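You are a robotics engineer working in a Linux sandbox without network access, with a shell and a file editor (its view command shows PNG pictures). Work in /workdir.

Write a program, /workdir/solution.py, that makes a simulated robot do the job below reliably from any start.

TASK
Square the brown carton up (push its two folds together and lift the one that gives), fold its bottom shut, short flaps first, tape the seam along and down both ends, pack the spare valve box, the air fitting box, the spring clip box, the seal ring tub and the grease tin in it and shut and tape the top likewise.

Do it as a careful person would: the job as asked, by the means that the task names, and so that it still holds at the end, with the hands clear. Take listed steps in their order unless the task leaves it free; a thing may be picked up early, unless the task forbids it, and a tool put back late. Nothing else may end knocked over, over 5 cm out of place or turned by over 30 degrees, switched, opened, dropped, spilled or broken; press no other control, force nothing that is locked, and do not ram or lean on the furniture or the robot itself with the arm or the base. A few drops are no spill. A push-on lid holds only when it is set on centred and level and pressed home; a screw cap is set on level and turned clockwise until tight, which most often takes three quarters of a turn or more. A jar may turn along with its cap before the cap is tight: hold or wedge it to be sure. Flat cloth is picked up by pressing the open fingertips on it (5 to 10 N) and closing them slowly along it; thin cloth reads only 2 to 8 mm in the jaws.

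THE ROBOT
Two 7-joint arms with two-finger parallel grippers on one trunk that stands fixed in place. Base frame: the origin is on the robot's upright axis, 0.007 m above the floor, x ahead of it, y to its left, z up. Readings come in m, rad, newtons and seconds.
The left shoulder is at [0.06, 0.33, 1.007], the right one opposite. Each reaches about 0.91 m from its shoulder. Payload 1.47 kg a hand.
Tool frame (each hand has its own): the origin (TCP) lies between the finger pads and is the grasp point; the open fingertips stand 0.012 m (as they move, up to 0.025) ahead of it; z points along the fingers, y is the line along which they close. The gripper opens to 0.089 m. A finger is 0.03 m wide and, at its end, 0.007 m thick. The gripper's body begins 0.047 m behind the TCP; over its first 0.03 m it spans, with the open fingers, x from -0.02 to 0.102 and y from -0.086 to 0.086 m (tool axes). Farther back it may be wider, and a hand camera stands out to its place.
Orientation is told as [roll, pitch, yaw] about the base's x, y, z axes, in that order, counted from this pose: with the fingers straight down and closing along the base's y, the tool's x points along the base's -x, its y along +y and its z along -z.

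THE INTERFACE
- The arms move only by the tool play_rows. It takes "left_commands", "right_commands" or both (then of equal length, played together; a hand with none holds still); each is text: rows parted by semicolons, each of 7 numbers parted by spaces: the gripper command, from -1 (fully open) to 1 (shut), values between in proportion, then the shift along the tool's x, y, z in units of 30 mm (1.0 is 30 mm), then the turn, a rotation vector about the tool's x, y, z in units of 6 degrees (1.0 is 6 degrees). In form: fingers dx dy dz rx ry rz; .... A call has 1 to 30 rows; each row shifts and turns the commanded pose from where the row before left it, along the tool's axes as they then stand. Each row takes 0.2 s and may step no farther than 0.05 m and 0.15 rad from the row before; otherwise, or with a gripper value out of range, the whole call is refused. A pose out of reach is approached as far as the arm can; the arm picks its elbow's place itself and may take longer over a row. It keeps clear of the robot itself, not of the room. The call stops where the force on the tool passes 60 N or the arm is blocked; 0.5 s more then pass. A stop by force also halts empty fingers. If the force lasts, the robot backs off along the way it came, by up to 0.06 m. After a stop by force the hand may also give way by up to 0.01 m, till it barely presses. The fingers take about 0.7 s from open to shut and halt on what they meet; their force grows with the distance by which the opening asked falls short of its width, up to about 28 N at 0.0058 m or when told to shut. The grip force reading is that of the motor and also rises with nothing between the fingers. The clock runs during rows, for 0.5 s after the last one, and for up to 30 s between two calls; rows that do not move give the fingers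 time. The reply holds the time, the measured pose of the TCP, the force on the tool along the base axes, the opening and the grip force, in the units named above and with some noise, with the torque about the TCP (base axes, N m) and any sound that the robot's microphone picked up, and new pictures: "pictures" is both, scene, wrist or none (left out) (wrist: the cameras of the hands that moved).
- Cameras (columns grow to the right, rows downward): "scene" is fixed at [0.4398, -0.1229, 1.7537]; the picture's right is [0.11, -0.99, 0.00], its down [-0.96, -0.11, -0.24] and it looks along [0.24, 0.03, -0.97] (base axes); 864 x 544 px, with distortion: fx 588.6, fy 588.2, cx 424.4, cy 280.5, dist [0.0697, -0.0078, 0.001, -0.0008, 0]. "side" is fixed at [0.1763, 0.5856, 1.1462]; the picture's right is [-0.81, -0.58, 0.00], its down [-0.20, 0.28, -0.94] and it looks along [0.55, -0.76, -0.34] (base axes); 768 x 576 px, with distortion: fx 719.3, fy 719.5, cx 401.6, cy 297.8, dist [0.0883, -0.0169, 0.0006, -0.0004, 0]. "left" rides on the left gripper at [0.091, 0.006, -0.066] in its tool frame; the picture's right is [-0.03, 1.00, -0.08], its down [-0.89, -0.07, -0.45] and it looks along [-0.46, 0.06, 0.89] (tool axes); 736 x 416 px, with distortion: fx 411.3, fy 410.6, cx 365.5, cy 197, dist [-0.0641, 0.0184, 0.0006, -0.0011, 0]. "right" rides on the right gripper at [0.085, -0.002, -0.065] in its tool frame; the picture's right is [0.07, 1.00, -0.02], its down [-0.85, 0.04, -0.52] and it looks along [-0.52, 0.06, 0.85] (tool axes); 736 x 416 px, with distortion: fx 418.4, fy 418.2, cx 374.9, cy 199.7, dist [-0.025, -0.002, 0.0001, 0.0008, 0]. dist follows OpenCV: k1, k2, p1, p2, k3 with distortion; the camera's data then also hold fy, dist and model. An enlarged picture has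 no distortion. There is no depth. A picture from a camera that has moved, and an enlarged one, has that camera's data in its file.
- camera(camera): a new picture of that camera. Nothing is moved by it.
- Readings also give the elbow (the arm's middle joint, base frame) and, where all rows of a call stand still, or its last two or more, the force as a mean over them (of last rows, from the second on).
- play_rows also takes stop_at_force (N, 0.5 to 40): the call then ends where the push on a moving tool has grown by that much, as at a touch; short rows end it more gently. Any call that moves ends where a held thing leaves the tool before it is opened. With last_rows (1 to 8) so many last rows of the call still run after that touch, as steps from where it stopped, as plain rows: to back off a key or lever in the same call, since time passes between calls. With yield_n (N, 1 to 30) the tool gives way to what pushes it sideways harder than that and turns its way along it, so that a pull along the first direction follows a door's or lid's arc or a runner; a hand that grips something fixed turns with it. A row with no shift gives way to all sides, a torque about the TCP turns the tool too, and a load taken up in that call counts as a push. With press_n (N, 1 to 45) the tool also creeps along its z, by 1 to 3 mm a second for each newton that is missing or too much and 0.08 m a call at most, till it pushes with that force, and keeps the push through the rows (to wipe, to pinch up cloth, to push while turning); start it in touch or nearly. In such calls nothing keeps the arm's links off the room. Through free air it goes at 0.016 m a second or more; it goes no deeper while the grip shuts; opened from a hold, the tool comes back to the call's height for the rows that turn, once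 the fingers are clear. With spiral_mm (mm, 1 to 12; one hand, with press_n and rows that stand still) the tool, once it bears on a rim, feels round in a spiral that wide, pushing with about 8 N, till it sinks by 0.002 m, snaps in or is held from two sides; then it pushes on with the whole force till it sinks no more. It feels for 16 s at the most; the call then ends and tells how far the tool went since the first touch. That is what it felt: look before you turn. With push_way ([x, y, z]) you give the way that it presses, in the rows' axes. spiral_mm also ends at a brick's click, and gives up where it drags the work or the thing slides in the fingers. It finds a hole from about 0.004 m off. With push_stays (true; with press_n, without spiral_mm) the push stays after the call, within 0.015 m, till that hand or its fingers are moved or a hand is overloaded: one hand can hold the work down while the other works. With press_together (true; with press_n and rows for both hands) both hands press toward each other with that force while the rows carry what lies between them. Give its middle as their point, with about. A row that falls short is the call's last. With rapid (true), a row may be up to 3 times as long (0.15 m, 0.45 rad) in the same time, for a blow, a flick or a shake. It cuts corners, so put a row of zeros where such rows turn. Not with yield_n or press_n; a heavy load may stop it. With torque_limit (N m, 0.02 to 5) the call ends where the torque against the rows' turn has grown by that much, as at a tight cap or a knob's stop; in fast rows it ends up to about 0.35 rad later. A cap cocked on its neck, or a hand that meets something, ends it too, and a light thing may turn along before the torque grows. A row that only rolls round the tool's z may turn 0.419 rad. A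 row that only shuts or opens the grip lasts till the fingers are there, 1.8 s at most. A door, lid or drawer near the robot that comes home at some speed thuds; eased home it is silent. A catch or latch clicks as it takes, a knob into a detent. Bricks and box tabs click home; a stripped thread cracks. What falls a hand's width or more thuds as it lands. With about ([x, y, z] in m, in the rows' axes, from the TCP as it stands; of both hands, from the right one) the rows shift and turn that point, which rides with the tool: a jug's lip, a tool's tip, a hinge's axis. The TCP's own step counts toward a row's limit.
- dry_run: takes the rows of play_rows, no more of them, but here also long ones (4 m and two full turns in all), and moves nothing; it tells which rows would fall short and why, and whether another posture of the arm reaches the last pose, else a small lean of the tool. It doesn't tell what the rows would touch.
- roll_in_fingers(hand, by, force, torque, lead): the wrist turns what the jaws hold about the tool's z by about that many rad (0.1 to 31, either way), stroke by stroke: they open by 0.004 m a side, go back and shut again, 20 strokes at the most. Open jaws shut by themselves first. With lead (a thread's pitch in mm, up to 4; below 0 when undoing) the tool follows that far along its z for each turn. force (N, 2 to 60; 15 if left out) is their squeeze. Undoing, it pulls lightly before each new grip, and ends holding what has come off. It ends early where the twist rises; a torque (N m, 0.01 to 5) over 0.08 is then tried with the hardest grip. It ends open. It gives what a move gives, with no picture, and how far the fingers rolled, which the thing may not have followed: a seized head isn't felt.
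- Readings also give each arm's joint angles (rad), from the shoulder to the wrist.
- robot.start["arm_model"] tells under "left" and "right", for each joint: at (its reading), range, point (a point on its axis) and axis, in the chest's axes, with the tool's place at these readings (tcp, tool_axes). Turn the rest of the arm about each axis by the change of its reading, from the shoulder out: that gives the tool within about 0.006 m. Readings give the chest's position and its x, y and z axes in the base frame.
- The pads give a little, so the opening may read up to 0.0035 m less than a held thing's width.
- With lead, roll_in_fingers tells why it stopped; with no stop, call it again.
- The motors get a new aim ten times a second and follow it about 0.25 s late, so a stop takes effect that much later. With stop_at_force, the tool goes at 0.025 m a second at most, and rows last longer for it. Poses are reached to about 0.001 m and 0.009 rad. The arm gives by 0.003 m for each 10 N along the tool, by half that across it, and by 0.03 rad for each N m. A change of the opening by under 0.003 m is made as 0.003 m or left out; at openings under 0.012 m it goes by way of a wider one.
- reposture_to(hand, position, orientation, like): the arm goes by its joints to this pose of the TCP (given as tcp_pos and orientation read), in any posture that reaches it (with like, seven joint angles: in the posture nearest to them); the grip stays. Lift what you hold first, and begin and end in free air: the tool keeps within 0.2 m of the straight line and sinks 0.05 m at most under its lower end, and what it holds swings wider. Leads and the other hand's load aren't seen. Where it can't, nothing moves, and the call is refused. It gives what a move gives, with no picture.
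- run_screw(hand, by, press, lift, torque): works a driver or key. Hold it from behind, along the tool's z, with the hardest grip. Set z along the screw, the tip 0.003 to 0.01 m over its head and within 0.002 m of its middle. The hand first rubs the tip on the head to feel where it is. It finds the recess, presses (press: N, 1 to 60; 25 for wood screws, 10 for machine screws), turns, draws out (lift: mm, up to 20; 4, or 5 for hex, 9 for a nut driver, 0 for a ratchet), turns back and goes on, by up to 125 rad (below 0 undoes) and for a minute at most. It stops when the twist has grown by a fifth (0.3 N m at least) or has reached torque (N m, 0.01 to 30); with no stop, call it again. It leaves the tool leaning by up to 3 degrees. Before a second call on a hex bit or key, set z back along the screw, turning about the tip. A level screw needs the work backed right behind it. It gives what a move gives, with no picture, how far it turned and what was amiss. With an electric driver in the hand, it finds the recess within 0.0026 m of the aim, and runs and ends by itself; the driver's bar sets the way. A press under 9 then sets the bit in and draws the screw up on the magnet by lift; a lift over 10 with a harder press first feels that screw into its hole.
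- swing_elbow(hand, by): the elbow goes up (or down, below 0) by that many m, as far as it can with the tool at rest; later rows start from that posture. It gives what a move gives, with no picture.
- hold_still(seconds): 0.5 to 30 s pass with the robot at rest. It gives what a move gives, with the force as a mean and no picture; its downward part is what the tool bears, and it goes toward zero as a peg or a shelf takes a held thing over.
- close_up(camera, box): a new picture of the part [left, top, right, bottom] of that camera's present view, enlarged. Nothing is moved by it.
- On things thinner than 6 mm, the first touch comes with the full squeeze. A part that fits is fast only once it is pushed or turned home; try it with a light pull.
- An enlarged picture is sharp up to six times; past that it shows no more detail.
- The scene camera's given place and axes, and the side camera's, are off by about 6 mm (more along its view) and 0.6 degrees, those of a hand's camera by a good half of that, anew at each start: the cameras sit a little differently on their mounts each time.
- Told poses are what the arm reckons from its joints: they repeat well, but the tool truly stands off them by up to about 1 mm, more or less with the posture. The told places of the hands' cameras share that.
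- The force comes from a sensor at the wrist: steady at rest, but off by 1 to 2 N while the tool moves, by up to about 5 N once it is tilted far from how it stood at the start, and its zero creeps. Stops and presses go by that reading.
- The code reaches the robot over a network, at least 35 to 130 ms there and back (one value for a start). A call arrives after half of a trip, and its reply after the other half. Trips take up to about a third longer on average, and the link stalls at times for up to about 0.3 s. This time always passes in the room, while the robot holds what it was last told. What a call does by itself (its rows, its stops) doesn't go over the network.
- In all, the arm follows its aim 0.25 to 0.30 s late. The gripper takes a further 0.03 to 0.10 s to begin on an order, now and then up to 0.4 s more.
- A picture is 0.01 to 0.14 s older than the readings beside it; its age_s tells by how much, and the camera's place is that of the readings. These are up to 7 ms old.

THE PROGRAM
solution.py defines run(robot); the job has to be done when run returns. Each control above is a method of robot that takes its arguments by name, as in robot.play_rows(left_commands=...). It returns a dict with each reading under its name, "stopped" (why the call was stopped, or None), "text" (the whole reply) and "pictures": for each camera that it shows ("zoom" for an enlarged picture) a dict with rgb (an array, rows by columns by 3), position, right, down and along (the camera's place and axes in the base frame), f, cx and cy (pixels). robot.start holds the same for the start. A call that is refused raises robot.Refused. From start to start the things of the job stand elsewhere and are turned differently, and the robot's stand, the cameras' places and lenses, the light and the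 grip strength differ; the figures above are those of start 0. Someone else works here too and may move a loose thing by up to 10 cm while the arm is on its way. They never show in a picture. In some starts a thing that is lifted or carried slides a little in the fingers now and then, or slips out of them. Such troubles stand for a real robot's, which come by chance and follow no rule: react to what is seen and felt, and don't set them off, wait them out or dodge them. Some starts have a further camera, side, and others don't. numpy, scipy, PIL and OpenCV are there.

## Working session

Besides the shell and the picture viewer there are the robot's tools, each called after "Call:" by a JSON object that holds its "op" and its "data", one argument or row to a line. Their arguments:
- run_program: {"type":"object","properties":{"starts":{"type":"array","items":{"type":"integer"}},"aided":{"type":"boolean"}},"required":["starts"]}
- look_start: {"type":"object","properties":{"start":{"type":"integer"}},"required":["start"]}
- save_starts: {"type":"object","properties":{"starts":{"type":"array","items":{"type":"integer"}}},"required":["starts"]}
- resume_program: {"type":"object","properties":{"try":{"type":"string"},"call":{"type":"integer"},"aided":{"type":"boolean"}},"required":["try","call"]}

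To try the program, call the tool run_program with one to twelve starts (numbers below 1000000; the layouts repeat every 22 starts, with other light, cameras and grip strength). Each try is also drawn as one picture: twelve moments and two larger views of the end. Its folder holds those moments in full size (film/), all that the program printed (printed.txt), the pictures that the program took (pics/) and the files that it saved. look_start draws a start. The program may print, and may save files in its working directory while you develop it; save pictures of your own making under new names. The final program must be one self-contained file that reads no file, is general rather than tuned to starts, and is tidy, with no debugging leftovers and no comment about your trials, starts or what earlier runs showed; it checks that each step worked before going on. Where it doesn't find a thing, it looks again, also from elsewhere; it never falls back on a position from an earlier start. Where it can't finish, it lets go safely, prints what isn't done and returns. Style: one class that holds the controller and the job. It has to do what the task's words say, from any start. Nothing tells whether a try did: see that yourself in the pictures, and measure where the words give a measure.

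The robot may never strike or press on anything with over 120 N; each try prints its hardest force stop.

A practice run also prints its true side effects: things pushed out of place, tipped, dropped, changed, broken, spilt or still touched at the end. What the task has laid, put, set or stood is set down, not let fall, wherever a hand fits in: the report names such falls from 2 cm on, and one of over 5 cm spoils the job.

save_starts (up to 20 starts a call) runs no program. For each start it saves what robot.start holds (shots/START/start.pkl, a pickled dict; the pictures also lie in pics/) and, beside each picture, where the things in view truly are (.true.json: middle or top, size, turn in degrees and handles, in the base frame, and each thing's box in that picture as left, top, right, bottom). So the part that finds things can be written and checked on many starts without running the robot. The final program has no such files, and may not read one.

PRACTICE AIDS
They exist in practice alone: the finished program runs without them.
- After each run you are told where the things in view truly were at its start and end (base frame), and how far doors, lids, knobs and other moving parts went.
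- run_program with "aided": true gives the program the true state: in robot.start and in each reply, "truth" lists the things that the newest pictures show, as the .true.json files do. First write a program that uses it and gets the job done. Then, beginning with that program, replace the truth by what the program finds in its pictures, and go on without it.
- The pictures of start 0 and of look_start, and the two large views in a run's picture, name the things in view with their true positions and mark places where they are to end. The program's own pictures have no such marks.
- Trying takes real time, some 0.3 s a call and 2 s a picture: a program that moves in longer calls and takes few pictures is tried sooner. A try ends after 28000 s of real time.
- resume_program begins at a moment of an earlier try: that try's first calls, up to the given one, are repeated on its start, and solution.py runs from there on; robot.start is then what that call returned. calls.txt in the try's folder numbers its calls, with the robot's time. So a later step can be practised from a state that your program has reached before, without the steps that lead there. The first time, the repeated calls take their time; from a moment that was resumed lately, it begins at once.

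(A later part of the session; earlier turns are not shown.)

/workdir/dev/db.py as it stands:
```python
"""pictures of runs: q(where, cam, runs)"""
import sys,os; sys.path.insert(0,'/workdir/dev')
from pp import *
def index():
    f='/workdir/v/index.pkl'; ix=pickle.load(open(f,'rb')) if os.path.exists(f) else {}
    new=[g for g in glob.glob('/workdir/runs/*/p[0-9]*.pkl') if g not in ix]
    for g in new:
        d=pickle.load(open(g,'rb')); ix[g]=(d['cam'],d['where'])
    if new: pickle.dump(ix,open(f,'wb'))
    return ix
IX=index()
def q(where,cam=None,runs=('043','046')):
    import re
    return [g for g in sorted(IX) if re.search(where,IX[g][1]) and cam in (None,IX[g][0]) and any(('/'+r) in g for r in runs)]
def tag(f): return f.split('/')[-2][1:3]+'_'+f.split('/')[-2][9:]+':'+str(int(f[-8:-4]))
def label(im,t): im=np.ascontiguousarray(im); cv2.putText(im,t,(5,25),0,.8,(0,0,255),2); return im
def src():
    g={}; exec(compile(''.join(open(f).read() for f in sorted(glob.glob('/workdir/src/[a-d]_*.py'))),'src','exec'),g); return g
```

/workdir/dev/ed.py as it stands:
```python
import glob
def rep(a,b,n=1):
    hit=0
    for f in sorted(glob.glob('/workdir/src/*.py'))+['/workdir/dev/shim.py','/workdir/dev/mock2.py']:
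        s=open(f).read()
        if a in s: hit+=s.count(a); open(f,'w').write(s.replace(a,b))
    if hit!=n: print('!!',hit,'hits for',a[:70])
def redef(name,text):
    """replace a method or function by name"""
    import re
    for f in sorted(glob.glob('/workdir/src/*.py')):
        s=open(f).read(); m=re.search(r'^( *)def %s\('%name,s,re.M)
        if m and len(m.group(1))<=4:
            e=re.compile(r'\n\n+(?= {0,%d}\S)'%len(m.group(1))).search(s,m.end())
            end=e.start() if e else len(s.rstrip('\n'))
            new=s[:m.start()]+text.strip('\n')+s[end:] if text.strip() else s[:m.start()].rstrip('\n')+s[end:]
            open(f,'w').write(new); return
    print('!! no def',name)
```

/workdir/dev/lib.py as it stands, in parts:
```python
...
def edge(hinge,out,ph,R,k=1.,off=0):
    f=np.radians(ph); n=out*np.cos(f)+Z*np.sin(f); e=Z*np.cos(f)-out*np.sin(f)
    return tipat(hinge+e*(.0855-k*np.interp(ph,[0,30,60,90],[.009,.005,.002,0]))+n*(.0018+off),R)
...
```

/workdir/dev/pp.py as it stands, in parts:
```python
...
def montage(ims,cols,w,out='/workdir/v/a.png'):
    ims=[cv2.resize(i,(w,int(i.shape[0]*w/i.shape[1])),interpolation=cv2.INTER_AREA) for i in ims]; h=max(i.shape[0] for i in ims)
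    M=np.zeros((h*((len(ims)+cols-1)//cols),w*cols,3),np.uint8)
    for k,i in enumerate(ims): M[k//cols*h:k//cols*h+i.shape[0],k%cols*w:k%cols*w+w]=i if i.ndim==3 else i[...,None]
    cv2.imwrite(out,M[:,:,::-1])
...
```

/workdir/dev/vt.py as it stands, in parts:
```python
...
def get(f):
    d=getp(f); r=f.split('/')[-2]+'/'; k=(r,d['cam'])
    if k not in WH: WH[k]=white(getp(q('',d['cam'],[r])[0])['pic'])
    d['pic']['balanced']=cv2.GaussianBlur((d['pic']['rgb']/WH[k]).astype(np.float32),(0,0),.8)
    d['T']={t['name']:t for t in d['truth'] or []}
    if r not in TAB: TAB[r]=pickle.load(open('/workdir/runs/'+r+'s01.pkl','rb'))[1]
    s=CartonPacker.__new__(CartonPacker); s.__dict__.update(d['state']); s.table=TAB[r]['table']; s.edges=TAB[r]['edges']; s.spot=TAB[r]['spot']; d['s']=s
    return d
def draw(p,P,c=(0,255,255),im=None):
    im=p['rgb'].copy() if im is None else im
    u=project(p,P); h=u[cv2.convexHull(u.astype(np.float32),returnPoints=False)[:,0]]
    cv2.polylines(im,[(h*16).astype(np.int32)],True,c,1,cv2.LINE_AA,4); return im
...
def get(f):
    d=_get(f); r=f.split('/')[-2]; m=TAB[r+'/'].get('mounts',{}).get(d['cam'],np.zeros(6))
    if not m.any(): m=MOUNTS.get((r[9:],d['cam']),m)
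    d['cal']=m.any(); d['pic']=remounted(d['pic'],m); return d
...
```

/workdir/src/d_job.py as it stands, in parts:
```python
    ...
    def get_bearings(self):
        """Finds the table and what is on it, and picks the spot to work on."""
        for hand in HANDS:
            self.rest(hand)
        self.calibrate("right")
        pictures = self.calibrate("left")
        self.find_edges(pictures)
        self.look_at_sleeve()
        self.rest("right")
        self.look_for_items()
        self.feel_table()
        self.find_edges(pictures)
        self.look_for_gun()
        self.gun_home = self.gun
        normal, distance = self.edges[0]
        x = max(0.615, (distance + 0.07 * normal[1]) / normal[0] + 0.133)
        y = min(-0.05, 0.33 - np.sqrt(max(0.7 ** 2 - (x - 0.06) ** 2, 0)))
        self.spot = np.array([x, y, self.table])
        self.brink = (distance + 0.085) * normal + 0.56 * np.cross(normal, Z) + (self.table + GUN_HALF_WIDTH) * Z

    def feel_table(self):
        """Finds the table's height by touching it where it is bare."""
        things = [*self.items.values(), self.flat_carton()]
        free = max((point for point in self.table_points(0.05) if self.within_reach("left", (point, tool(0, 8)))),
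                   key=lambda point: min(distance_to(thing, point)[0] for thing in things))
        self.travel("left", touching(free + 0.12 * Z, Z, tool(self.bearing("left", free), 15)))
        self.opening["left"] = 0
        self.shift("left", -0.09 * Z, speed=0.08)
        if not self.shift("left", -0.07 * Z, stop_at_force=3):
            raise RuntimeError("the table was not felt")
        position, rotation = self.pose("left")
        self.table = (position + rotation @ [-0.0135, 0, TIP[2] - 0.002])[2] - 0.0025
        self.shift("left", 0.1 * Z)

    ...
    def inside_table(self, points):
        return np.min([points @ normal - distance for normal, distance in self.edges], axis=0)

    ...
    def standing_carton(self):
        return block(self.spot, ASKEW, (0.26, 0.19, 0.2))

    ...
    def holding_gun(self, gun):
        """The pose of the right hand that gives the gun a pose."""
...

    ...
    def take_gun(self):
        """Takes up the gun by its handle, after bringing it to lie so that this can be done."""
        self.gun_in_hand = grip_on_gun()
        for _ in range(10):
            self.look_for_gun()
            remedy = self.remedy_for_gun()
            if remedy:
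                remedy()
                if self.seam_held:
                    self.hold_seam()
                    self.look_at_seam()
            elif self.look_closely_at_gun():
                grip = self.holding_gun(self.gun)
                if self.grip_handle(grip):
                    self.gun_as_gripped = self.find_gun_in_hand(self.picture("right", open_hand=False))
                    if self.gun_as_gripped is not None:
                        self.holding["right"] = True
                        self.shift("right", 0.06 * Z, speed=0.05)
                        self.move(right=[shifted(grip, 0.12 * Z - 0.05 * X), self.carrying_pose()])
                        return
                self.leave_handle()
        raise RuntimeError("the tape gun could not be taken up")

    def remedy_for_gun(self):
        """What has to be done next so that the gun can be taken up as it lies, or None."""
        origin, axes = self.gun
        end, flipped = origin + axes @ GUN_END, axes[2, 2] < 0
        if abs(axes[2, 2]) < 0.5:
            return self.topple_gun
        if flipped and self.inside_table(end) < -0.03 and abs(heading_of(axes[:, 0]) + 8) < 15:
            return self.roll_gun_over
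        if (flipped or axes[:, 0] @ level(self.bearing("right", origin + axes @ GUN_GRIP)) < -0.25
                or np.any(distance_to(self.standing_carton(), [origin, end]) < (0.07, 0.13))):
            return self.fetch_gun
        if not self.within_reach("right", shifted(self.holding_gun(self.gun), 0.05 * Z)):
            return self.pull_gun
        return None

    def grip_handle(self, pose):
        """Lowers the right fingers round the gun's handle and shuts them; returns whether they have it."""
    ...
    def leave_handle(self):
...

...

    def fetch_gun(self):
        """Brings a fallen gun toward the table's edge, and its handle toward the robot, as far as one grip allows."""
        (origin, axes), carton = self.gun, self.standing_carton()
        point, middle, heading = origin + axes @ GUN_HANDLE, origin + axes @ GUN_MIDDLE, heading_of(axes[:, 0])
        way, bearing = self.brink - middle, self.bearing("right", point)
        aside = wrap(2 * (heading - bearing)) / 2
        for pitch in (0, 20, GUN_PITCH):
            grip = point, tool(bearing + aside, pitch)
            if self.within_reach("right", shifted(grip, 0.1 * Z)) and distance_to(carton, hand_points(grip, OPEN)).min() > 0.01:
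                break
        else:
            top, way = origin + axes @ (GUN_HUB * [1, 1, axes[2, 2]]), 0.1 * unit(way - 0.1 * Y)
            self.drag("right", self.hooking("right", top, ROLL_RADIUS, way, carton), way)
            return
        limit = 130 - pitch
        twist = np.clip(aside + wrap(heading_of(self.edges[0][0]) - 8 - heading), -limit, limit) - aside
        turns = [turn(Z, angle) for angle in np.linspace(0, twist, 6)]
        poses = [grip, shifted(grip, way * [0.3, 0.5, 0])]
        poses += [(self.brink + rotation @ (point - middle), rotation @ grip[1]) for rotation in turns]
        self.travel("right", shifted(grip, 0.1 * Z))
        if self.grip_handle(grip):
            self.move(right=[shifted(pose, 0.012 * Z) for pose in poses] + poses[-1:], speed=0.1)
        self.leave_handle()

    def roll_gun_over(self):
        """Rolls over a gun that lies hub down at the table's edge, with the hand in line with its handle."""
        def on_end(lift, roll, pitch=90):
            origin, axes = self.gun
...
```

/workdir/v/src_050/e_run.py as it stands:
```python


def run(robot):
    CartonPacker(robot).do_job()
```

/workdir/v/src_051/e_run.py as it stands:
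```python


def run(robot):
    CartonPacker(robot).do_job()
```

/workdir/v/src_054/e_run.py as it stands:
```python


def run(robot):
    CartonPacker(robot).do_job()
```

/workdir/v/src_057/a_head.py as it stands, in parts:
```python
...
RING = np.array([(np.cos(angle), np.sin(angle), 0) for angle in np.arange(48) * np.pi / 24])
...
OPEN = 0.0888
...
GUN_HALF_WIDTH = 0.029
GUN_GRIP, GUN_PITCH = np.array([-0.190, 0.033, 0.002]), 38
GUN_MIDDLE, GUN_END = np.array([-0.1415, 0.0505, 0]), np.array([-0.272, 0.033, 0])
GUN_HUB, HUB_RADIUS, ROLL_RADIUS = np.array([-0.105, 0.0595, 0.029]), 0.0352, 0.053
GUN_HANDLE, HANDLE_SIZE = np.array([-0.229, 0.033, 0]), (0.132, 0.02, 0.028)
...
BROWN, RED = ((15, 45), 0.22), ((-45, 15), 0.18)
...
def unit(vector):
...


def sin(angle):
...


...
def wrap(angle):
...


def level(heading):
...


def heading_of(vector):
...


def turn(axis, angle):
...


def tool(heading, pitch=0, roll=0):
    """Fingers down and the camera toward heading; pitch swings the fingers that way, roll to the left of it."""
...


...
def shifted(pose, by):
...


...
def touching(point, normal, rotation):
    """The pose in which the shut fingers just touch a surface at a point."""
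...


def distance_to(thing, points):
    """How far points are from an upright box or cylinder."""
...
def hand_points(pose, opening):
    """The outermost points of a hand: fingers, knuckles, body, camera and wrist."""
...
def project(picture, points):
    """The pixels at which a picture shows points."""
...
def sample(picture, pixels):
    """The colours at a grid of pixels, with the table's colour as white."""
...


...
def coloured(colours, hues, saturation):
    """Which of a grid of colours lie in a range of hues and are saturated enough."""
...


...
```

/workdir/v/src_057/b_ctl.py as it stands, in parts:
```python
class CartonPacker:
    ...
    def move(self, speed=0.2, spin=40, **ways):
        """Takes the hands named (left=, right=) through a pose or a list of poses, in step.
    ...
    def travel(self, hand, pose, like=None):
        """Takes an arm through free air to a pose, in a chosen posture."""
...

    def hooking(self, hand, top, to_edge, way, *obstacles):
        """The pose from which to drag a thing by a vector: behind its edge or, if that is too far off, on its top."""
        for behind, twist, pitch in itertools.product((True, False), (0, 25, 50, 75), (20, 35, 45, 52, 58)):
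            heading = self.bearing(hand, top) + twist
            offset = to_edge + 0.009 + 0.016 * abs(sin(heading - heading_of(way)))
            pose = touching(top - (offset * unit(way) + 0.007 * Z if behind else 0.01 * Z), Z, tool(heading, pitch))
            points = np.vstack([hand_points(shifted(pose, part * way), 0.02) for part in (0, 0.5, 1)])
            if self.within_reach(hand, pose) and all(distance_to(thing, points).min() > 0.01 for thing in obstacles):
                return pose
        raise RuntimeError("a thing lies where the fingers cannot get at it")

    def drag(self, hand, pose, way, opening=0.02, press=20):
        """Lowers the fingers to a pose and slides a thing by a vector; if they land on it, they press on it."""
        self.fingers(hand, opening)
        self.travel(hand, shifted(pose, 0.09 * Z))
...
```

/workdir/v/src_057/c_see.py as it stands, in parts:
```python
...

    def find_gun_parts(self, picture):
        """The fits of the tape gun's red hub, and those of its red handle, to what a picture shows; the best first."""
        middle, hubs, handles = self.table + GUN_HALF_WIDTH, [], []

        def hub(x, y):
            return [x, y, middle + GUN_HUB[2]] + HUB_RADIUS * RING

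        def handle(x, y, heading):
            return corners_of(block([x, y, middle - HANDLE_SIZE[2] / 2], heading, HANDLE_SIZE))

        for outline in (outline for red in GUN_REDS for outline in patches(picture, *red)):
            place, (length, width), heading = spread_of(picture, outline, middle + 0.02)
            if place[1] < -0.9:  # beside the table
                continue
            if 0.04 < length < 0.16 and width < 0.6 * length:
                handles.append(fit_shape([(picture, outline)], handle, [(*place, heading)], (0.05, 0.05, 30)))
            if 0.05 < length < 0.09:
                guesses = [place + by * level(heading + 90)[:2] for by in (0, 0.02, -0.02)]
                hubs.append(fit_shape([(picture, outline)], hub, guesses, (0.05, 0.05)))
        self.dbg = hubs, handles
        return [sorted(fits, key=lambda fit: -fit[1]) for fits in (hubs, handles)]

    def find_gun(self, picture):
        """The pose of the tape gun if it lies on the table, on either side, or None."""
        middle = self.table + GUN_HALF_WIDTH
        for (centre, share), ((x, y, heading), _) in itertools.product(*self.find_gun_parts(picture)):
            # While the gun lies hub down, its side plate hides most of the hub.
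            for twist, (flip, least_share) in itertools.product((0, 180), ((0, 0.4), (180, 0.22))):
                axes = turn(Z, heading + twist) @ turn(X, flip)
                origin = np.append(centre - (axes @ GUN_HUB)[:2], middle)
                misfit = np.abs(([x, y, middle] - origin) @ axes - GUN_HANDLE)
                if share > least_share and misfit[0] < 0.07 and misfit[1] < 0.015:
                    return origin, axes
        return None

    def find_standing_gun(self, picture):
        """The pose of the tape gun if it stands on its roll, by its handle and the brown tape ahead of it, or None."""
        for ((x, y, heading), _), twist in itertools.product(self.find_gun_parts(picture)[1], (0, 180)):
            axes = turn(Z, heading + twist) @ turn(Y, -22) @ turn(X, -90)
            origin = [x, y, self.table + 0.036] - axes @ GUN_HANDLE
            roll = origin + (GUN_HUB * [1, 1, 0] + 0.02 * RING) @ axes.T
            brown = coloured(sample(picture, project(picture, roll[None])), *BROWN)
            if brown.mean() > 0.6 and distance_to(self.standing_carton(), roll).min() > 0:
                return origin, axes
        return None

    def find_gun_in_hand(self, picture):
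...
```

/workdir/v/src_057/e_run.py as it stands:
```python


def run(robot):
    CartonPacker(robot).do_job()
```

```bash
cd /workdir; cat > /tmp/e.py <<'E'
exec(open('/workdir/dev/ed.py').read())
redef('within_reach','''    def overreach(self, hand, pose):
        """By how much the wrist is too far from the shoulder in a pose."""
        along = pose[1][:, 2]
        wrist = pose[0] - 0.247 * along - self.arms[hand]["points"][0]
        return max(np.linalg.norm(wrist - 0.076 * unit(wrist - along * (wrist @ along))) - 0.632, 0)

    def within_reach(self, hand, pose):
        return self.overreach(hand, pose) == 0
''')
redef('hooking','''    def hooking(self, hand, top, to_edge, way, *obstacles):
        """The pose from which to drag a thing by a vector: behind its edge or, if that is too far off, on its top."""
        poses = []
        for behind, twist, pitch in itertools.product((True, False), (0, 25, 50, 75), (20, 35, 45, 52, 58)):
            heading = self.bearing(hand, top) + twist
            offset = to_edge + 0.009 + 0.016 * abs(sin(heading - heading_of(way)))
            pose = touching(top - (offset * unit(way) + 0.007 * Z if behind else 0.01 * Z), Z, tool(heading, pitch))
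            points = np.vstack([hand_points(shifted(pose, part * way), 0.02) for part in (0, 0.5, 1)])
            if all(distance_to(thing, points).min() > 0.01 for thing in obstacles):
                poses.append(pose)
        if not poses:
            raise RuntimeError("a thing lies where the fingers cannot get at it")
        return min(poses, key=lambda pose: self.overreach(hand, pose))
''')
redef('topple_gun','''    def drag_gun(self):
        """Slides a fallen gun by its roll toward the free part of the table; sideways if it stands on edge."""
        origin, axes = self.gun
        top, to_edge = origin + axes @ (GUN_HUB * [1, 1, axes[2, 2]]), ROLL_RADIUS
        way = 0.1 * unit((self.brink - 0.1 * Y - top) * [1, 1, 0])
        if abs(axes[2, 2]) < 0.5:
            way, to_edge = 0.15 * np.sign(way @ axes[:, 2]) * axes[:, 2], 0.08
        self.drag("right", self.hooking("right", top, to_edge, way, self.standing_carton()), way)
''')
redef('fetch_gun','''    def fetch_gun(self):
        """Brings a fallen gun to the table's edge, and its handle toward the robot as far as one grip allows."""
        (origin, axes), carton = self.gun, self.standing_carton()
        point, middle, heading = origin + axes @ GUN_HANDLE, origin + axes @ GUN_MIDDLE, heading_of(axes[:, 0])
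        way, bearing = (self.brink - middle) * [1, 1, 0], self.bearing("right", point)
        aside = wrap(2 * (heading - bearing)) / 2
        for pitch in (0, 20, GUN_PITCH):
            grip = point, tool(bearing + aside, pitch)
            room = distance_to(carton, hand_points(grip, OPEN)).min()
            if room > 0.01 and self.within_reach("right", shifted(grip, 0.1 * Z)):
                break
        else:
            self.drag_gun()
            return
        twist = np.clip(aside + wrap(heading_of(self.edges[0][0]) - 8 - heading), pitch - 130, 130 - pitch) - aside
        turns = [turn(Z, angle) for angle in np.linspace(0, twist, 6)]
        if abs(axes[2, 2]) < 0.5:  # it stands on edge, and is tilted till it comes to lie
            way += 0.05 * X
            tilt = np.sign(level(heading + 90) @ level(bearing))
            turns = [turn(level(heading), tilt * angle) for angle in (0, 25, 50)]
        poses = [grip, shifted(grip, way * [0.3, 0.5, 0])]
        poses += [(middle + way + rotation @ (point - middle), rotation @ grip[1]) for rotation in turns]
        self.travel("right", shifted(grip, 0.1 * Z))
        if self.grip_handle(grip):
            self.move(right=[shifted(pose, 0.012 * Z) for pose in poses] + poses[-1:], speed=0.1)
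        self.leave_handle()
''')
redef('remedy_for_gun','''    def remedy_for_gun(self):
        """What has to be done next so that the gun can be taken up as it lies, or None."""
        origin, axes = self.gun
        end, hub_up = origin + axes @ GUN_END, axes[2, 2]
        if hub_up < -0.5 and self.inside_table(end) < -0.03 and abs(heading_of(axes[:, 0]) + 8) < 15:
            return self.roll_gun_over
        if (hub_up < 0.5 or axes[:, 0] @ level(self.bearing("right", origin + axes @ GUN_GRIP)) < -0.25
                or np.any(distance_to(self.standing_carton(), [origin, end]) < (0.07, 0.13))):
            return self.fetch_gun
        if not self.within_reach("right", shifted(self.holding_gun(self.gun), 0.05 * Z)):
            return self.pull_gun
        return None
''')
redef('find_standing_gun','''    def find_standing_gun(self, picture):
        """Roughly the pose of the tape gun if it stands on edge, by its handle and the tape ahead of that, or None."""
        for ((x, y, heading), _), twist in itertools.product(self.find_gun_parts(picture, 0.045)[1], (0, 180)):
            axes = turn(Z, heading + twist) @ turn(X, 90)
            origin = [x, y, self.table + 0.045] - axes @ GUN_HANDLE
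            roll = origin + (GUN_HUB * [1.2, 1, 0] + 0.02 * RING) @ axes.T
            brown = coloured(sample(picture, project(picture, roll[None])), *BROWN)
            if brown.mean() > 0.6 and distance_to(self.standing_carton(), roll).min() > 0:
                return origin, axes
        return None
''')
rep("def find_gun_parts(self, picture):","def find_gun_parts(self, picture, height):")
rep("middle, hubs, handles = self.table + GUN_HALF_WIDTH, [], []","middle, hubs, handles = self.table + height, [], []")
rep("*self.find_gun_parts(picture))","*self.find_gun_parts(picture, GUN_HALF_WIDTH))")
rep(" + 0.56 * np.cross(normal, Z) + (self.table + GUN_HALF_WIDTH) * Z"," + 0.56 * np.cross(normal, Z)")
E
python3 /tmp/e.py; cat > /tmp/t.py <<'E'
import sys,glob; sys.path.insert(0,'dev')
from vt import *
ims=[]
for f in ['058_start140/p0345','058_start146/p0255','056_start139/p0262','056_start145/p0277','055_start147/p0232','058_start146/p0296']:
    d=get('/workdir/runs/'+f+'.pkl'); g=d['s'].find_standing_gun(d['pic']); im=d['pic']['rgb'].copy()
    if g:
        P=g[0]+(GUN_HANDLE+np.array(list(itertools.product((-.066,.066),(-.011,.011),(-.015,.015)))))@g[1].T; im=draw(d['pic'],P); print(f,P.mean(0)*1000,heading_of(g[1][:,0]))
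        u=project(d['pic'],g[0]+g[1]@GUN_MIDDLE).astype(int); im=np.pad(im,((120,120),(120,120),(0,0)))[u[1]:u[1]+240,u[0]:u[0]+240]
    ims.append(im)
montage(ims,3,330)
E
python3 /tmp/t.py
```

```text
058_start140/p0345 [ 885.25 -237.94  812.07] -126.53352881431118
058_start146/p0255 [ 539.33 -549.64  803.06] -30.59316242345348
056_start139/p0262 [ 854.96 -254.11  808.85] 170.35881560217177
055_start147/p0232 [ 924.06 -248.33  809.25] 169.6805671730576
058_start146/p0296 [ 496.44 -588.39  803.06] -65.62322237107742
```

View /workdir/v/a.png

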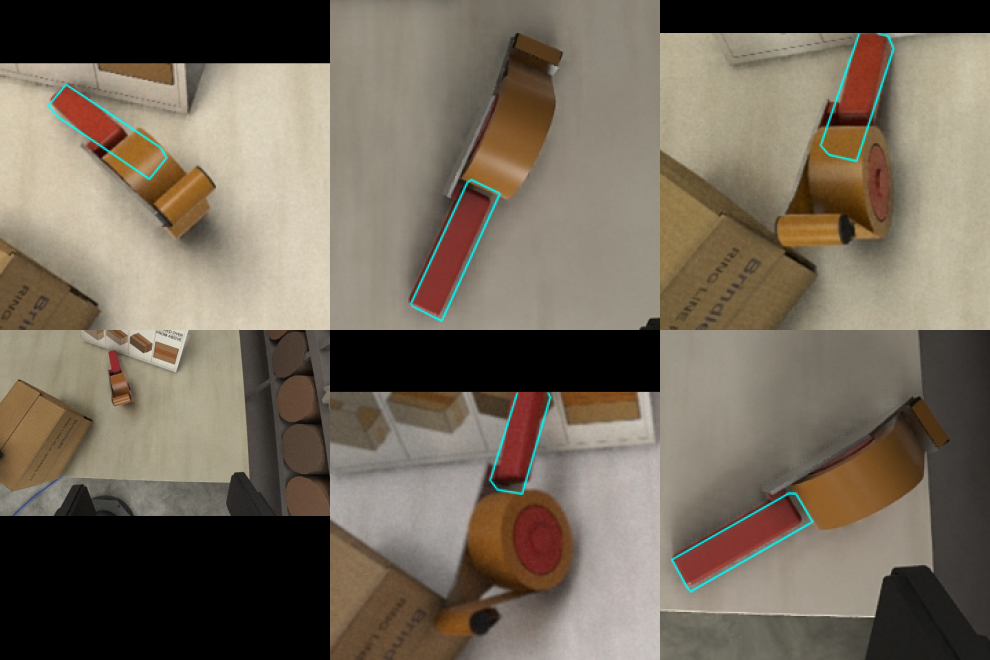

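```bash
cd /workdir && cat dev/g3.py && cat dev/build.py && wc -l src/*
```

```text
_lay=Dev.lay_strip
def lay(s):
    s.drops=getattr(s,'drops',0)+1
    if s.drops>5: return _lay(s)
    rg=np.random.default_rng(int(s.table*1e6)+s.drops)
    qa=np.array(s.now['right_joint angles']); qb=s.inverse('right',s.roller_at(-0.16, 0.02, 81, -0.14), POSTURE_TAPE)
    t=rg.uniform(.66,.82); q=qa+t*(qb-qa); s.reposture('right',s.forward('right',q)[0],q); s.log('DROP',round(t,2))
    s.holding['right']=False; s.fingers('right',.06); s.call('hold_still',seconds=1); s.robot.camera(camera='scene'); s.let_go('right')
    s.look_at_seam(); s.take_gun(); s.lay_strip()
Dev.lay_strip=lay
_rg=Dev.roll_gun_over
def rg(s): s.log('ROLL'); _rg(s)
Dev.roll_gun_over=rg
_pg=Dev.pull_gun
def pg(s,**k): s.log('PULL'); _pg(s,**k)
Dev.pull_gun=pg
_fg=Dev.fetch_gun
def fg(s): s.log('FETCH'); _fg(s)
Dev.fetch_gun=fg
_tg=Dev.topple_gun
def tg(s): s.log('TOPPLE'); _tg(s)
Dev.topple_gun=tg
"""build.py final | build.py dev [last] [extra.py]"""
import sys,glob
src=''.join(open(f).read() for f in sorted(glob.glob('/workdir/src/[a-d]_*.py')))
a=sys.argv[1:]; extra=''
if a[-1].endswith('.py'): extra=open(a.pop()).read()
if a[0]=='final': out=''.join(l for l in src.splitlines(True) if 'self.dbg' not in l)+open('/workdir/src/e_run.py').read()
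else: out=src+open('/workdir/dev/shim.py').read()+'LAST=%d\n'%(int(a[1]) if len(a)>1 else 99)
out+=extra
open('/workdir/solution.py','w').write(out); compile(out,'s','exec')
  321 src/a_head.py
  226 src/b_ctl.py
  304 src/c_see.py
  896 src/d_job.py
    4 src/e_run.py
 1751 total
```

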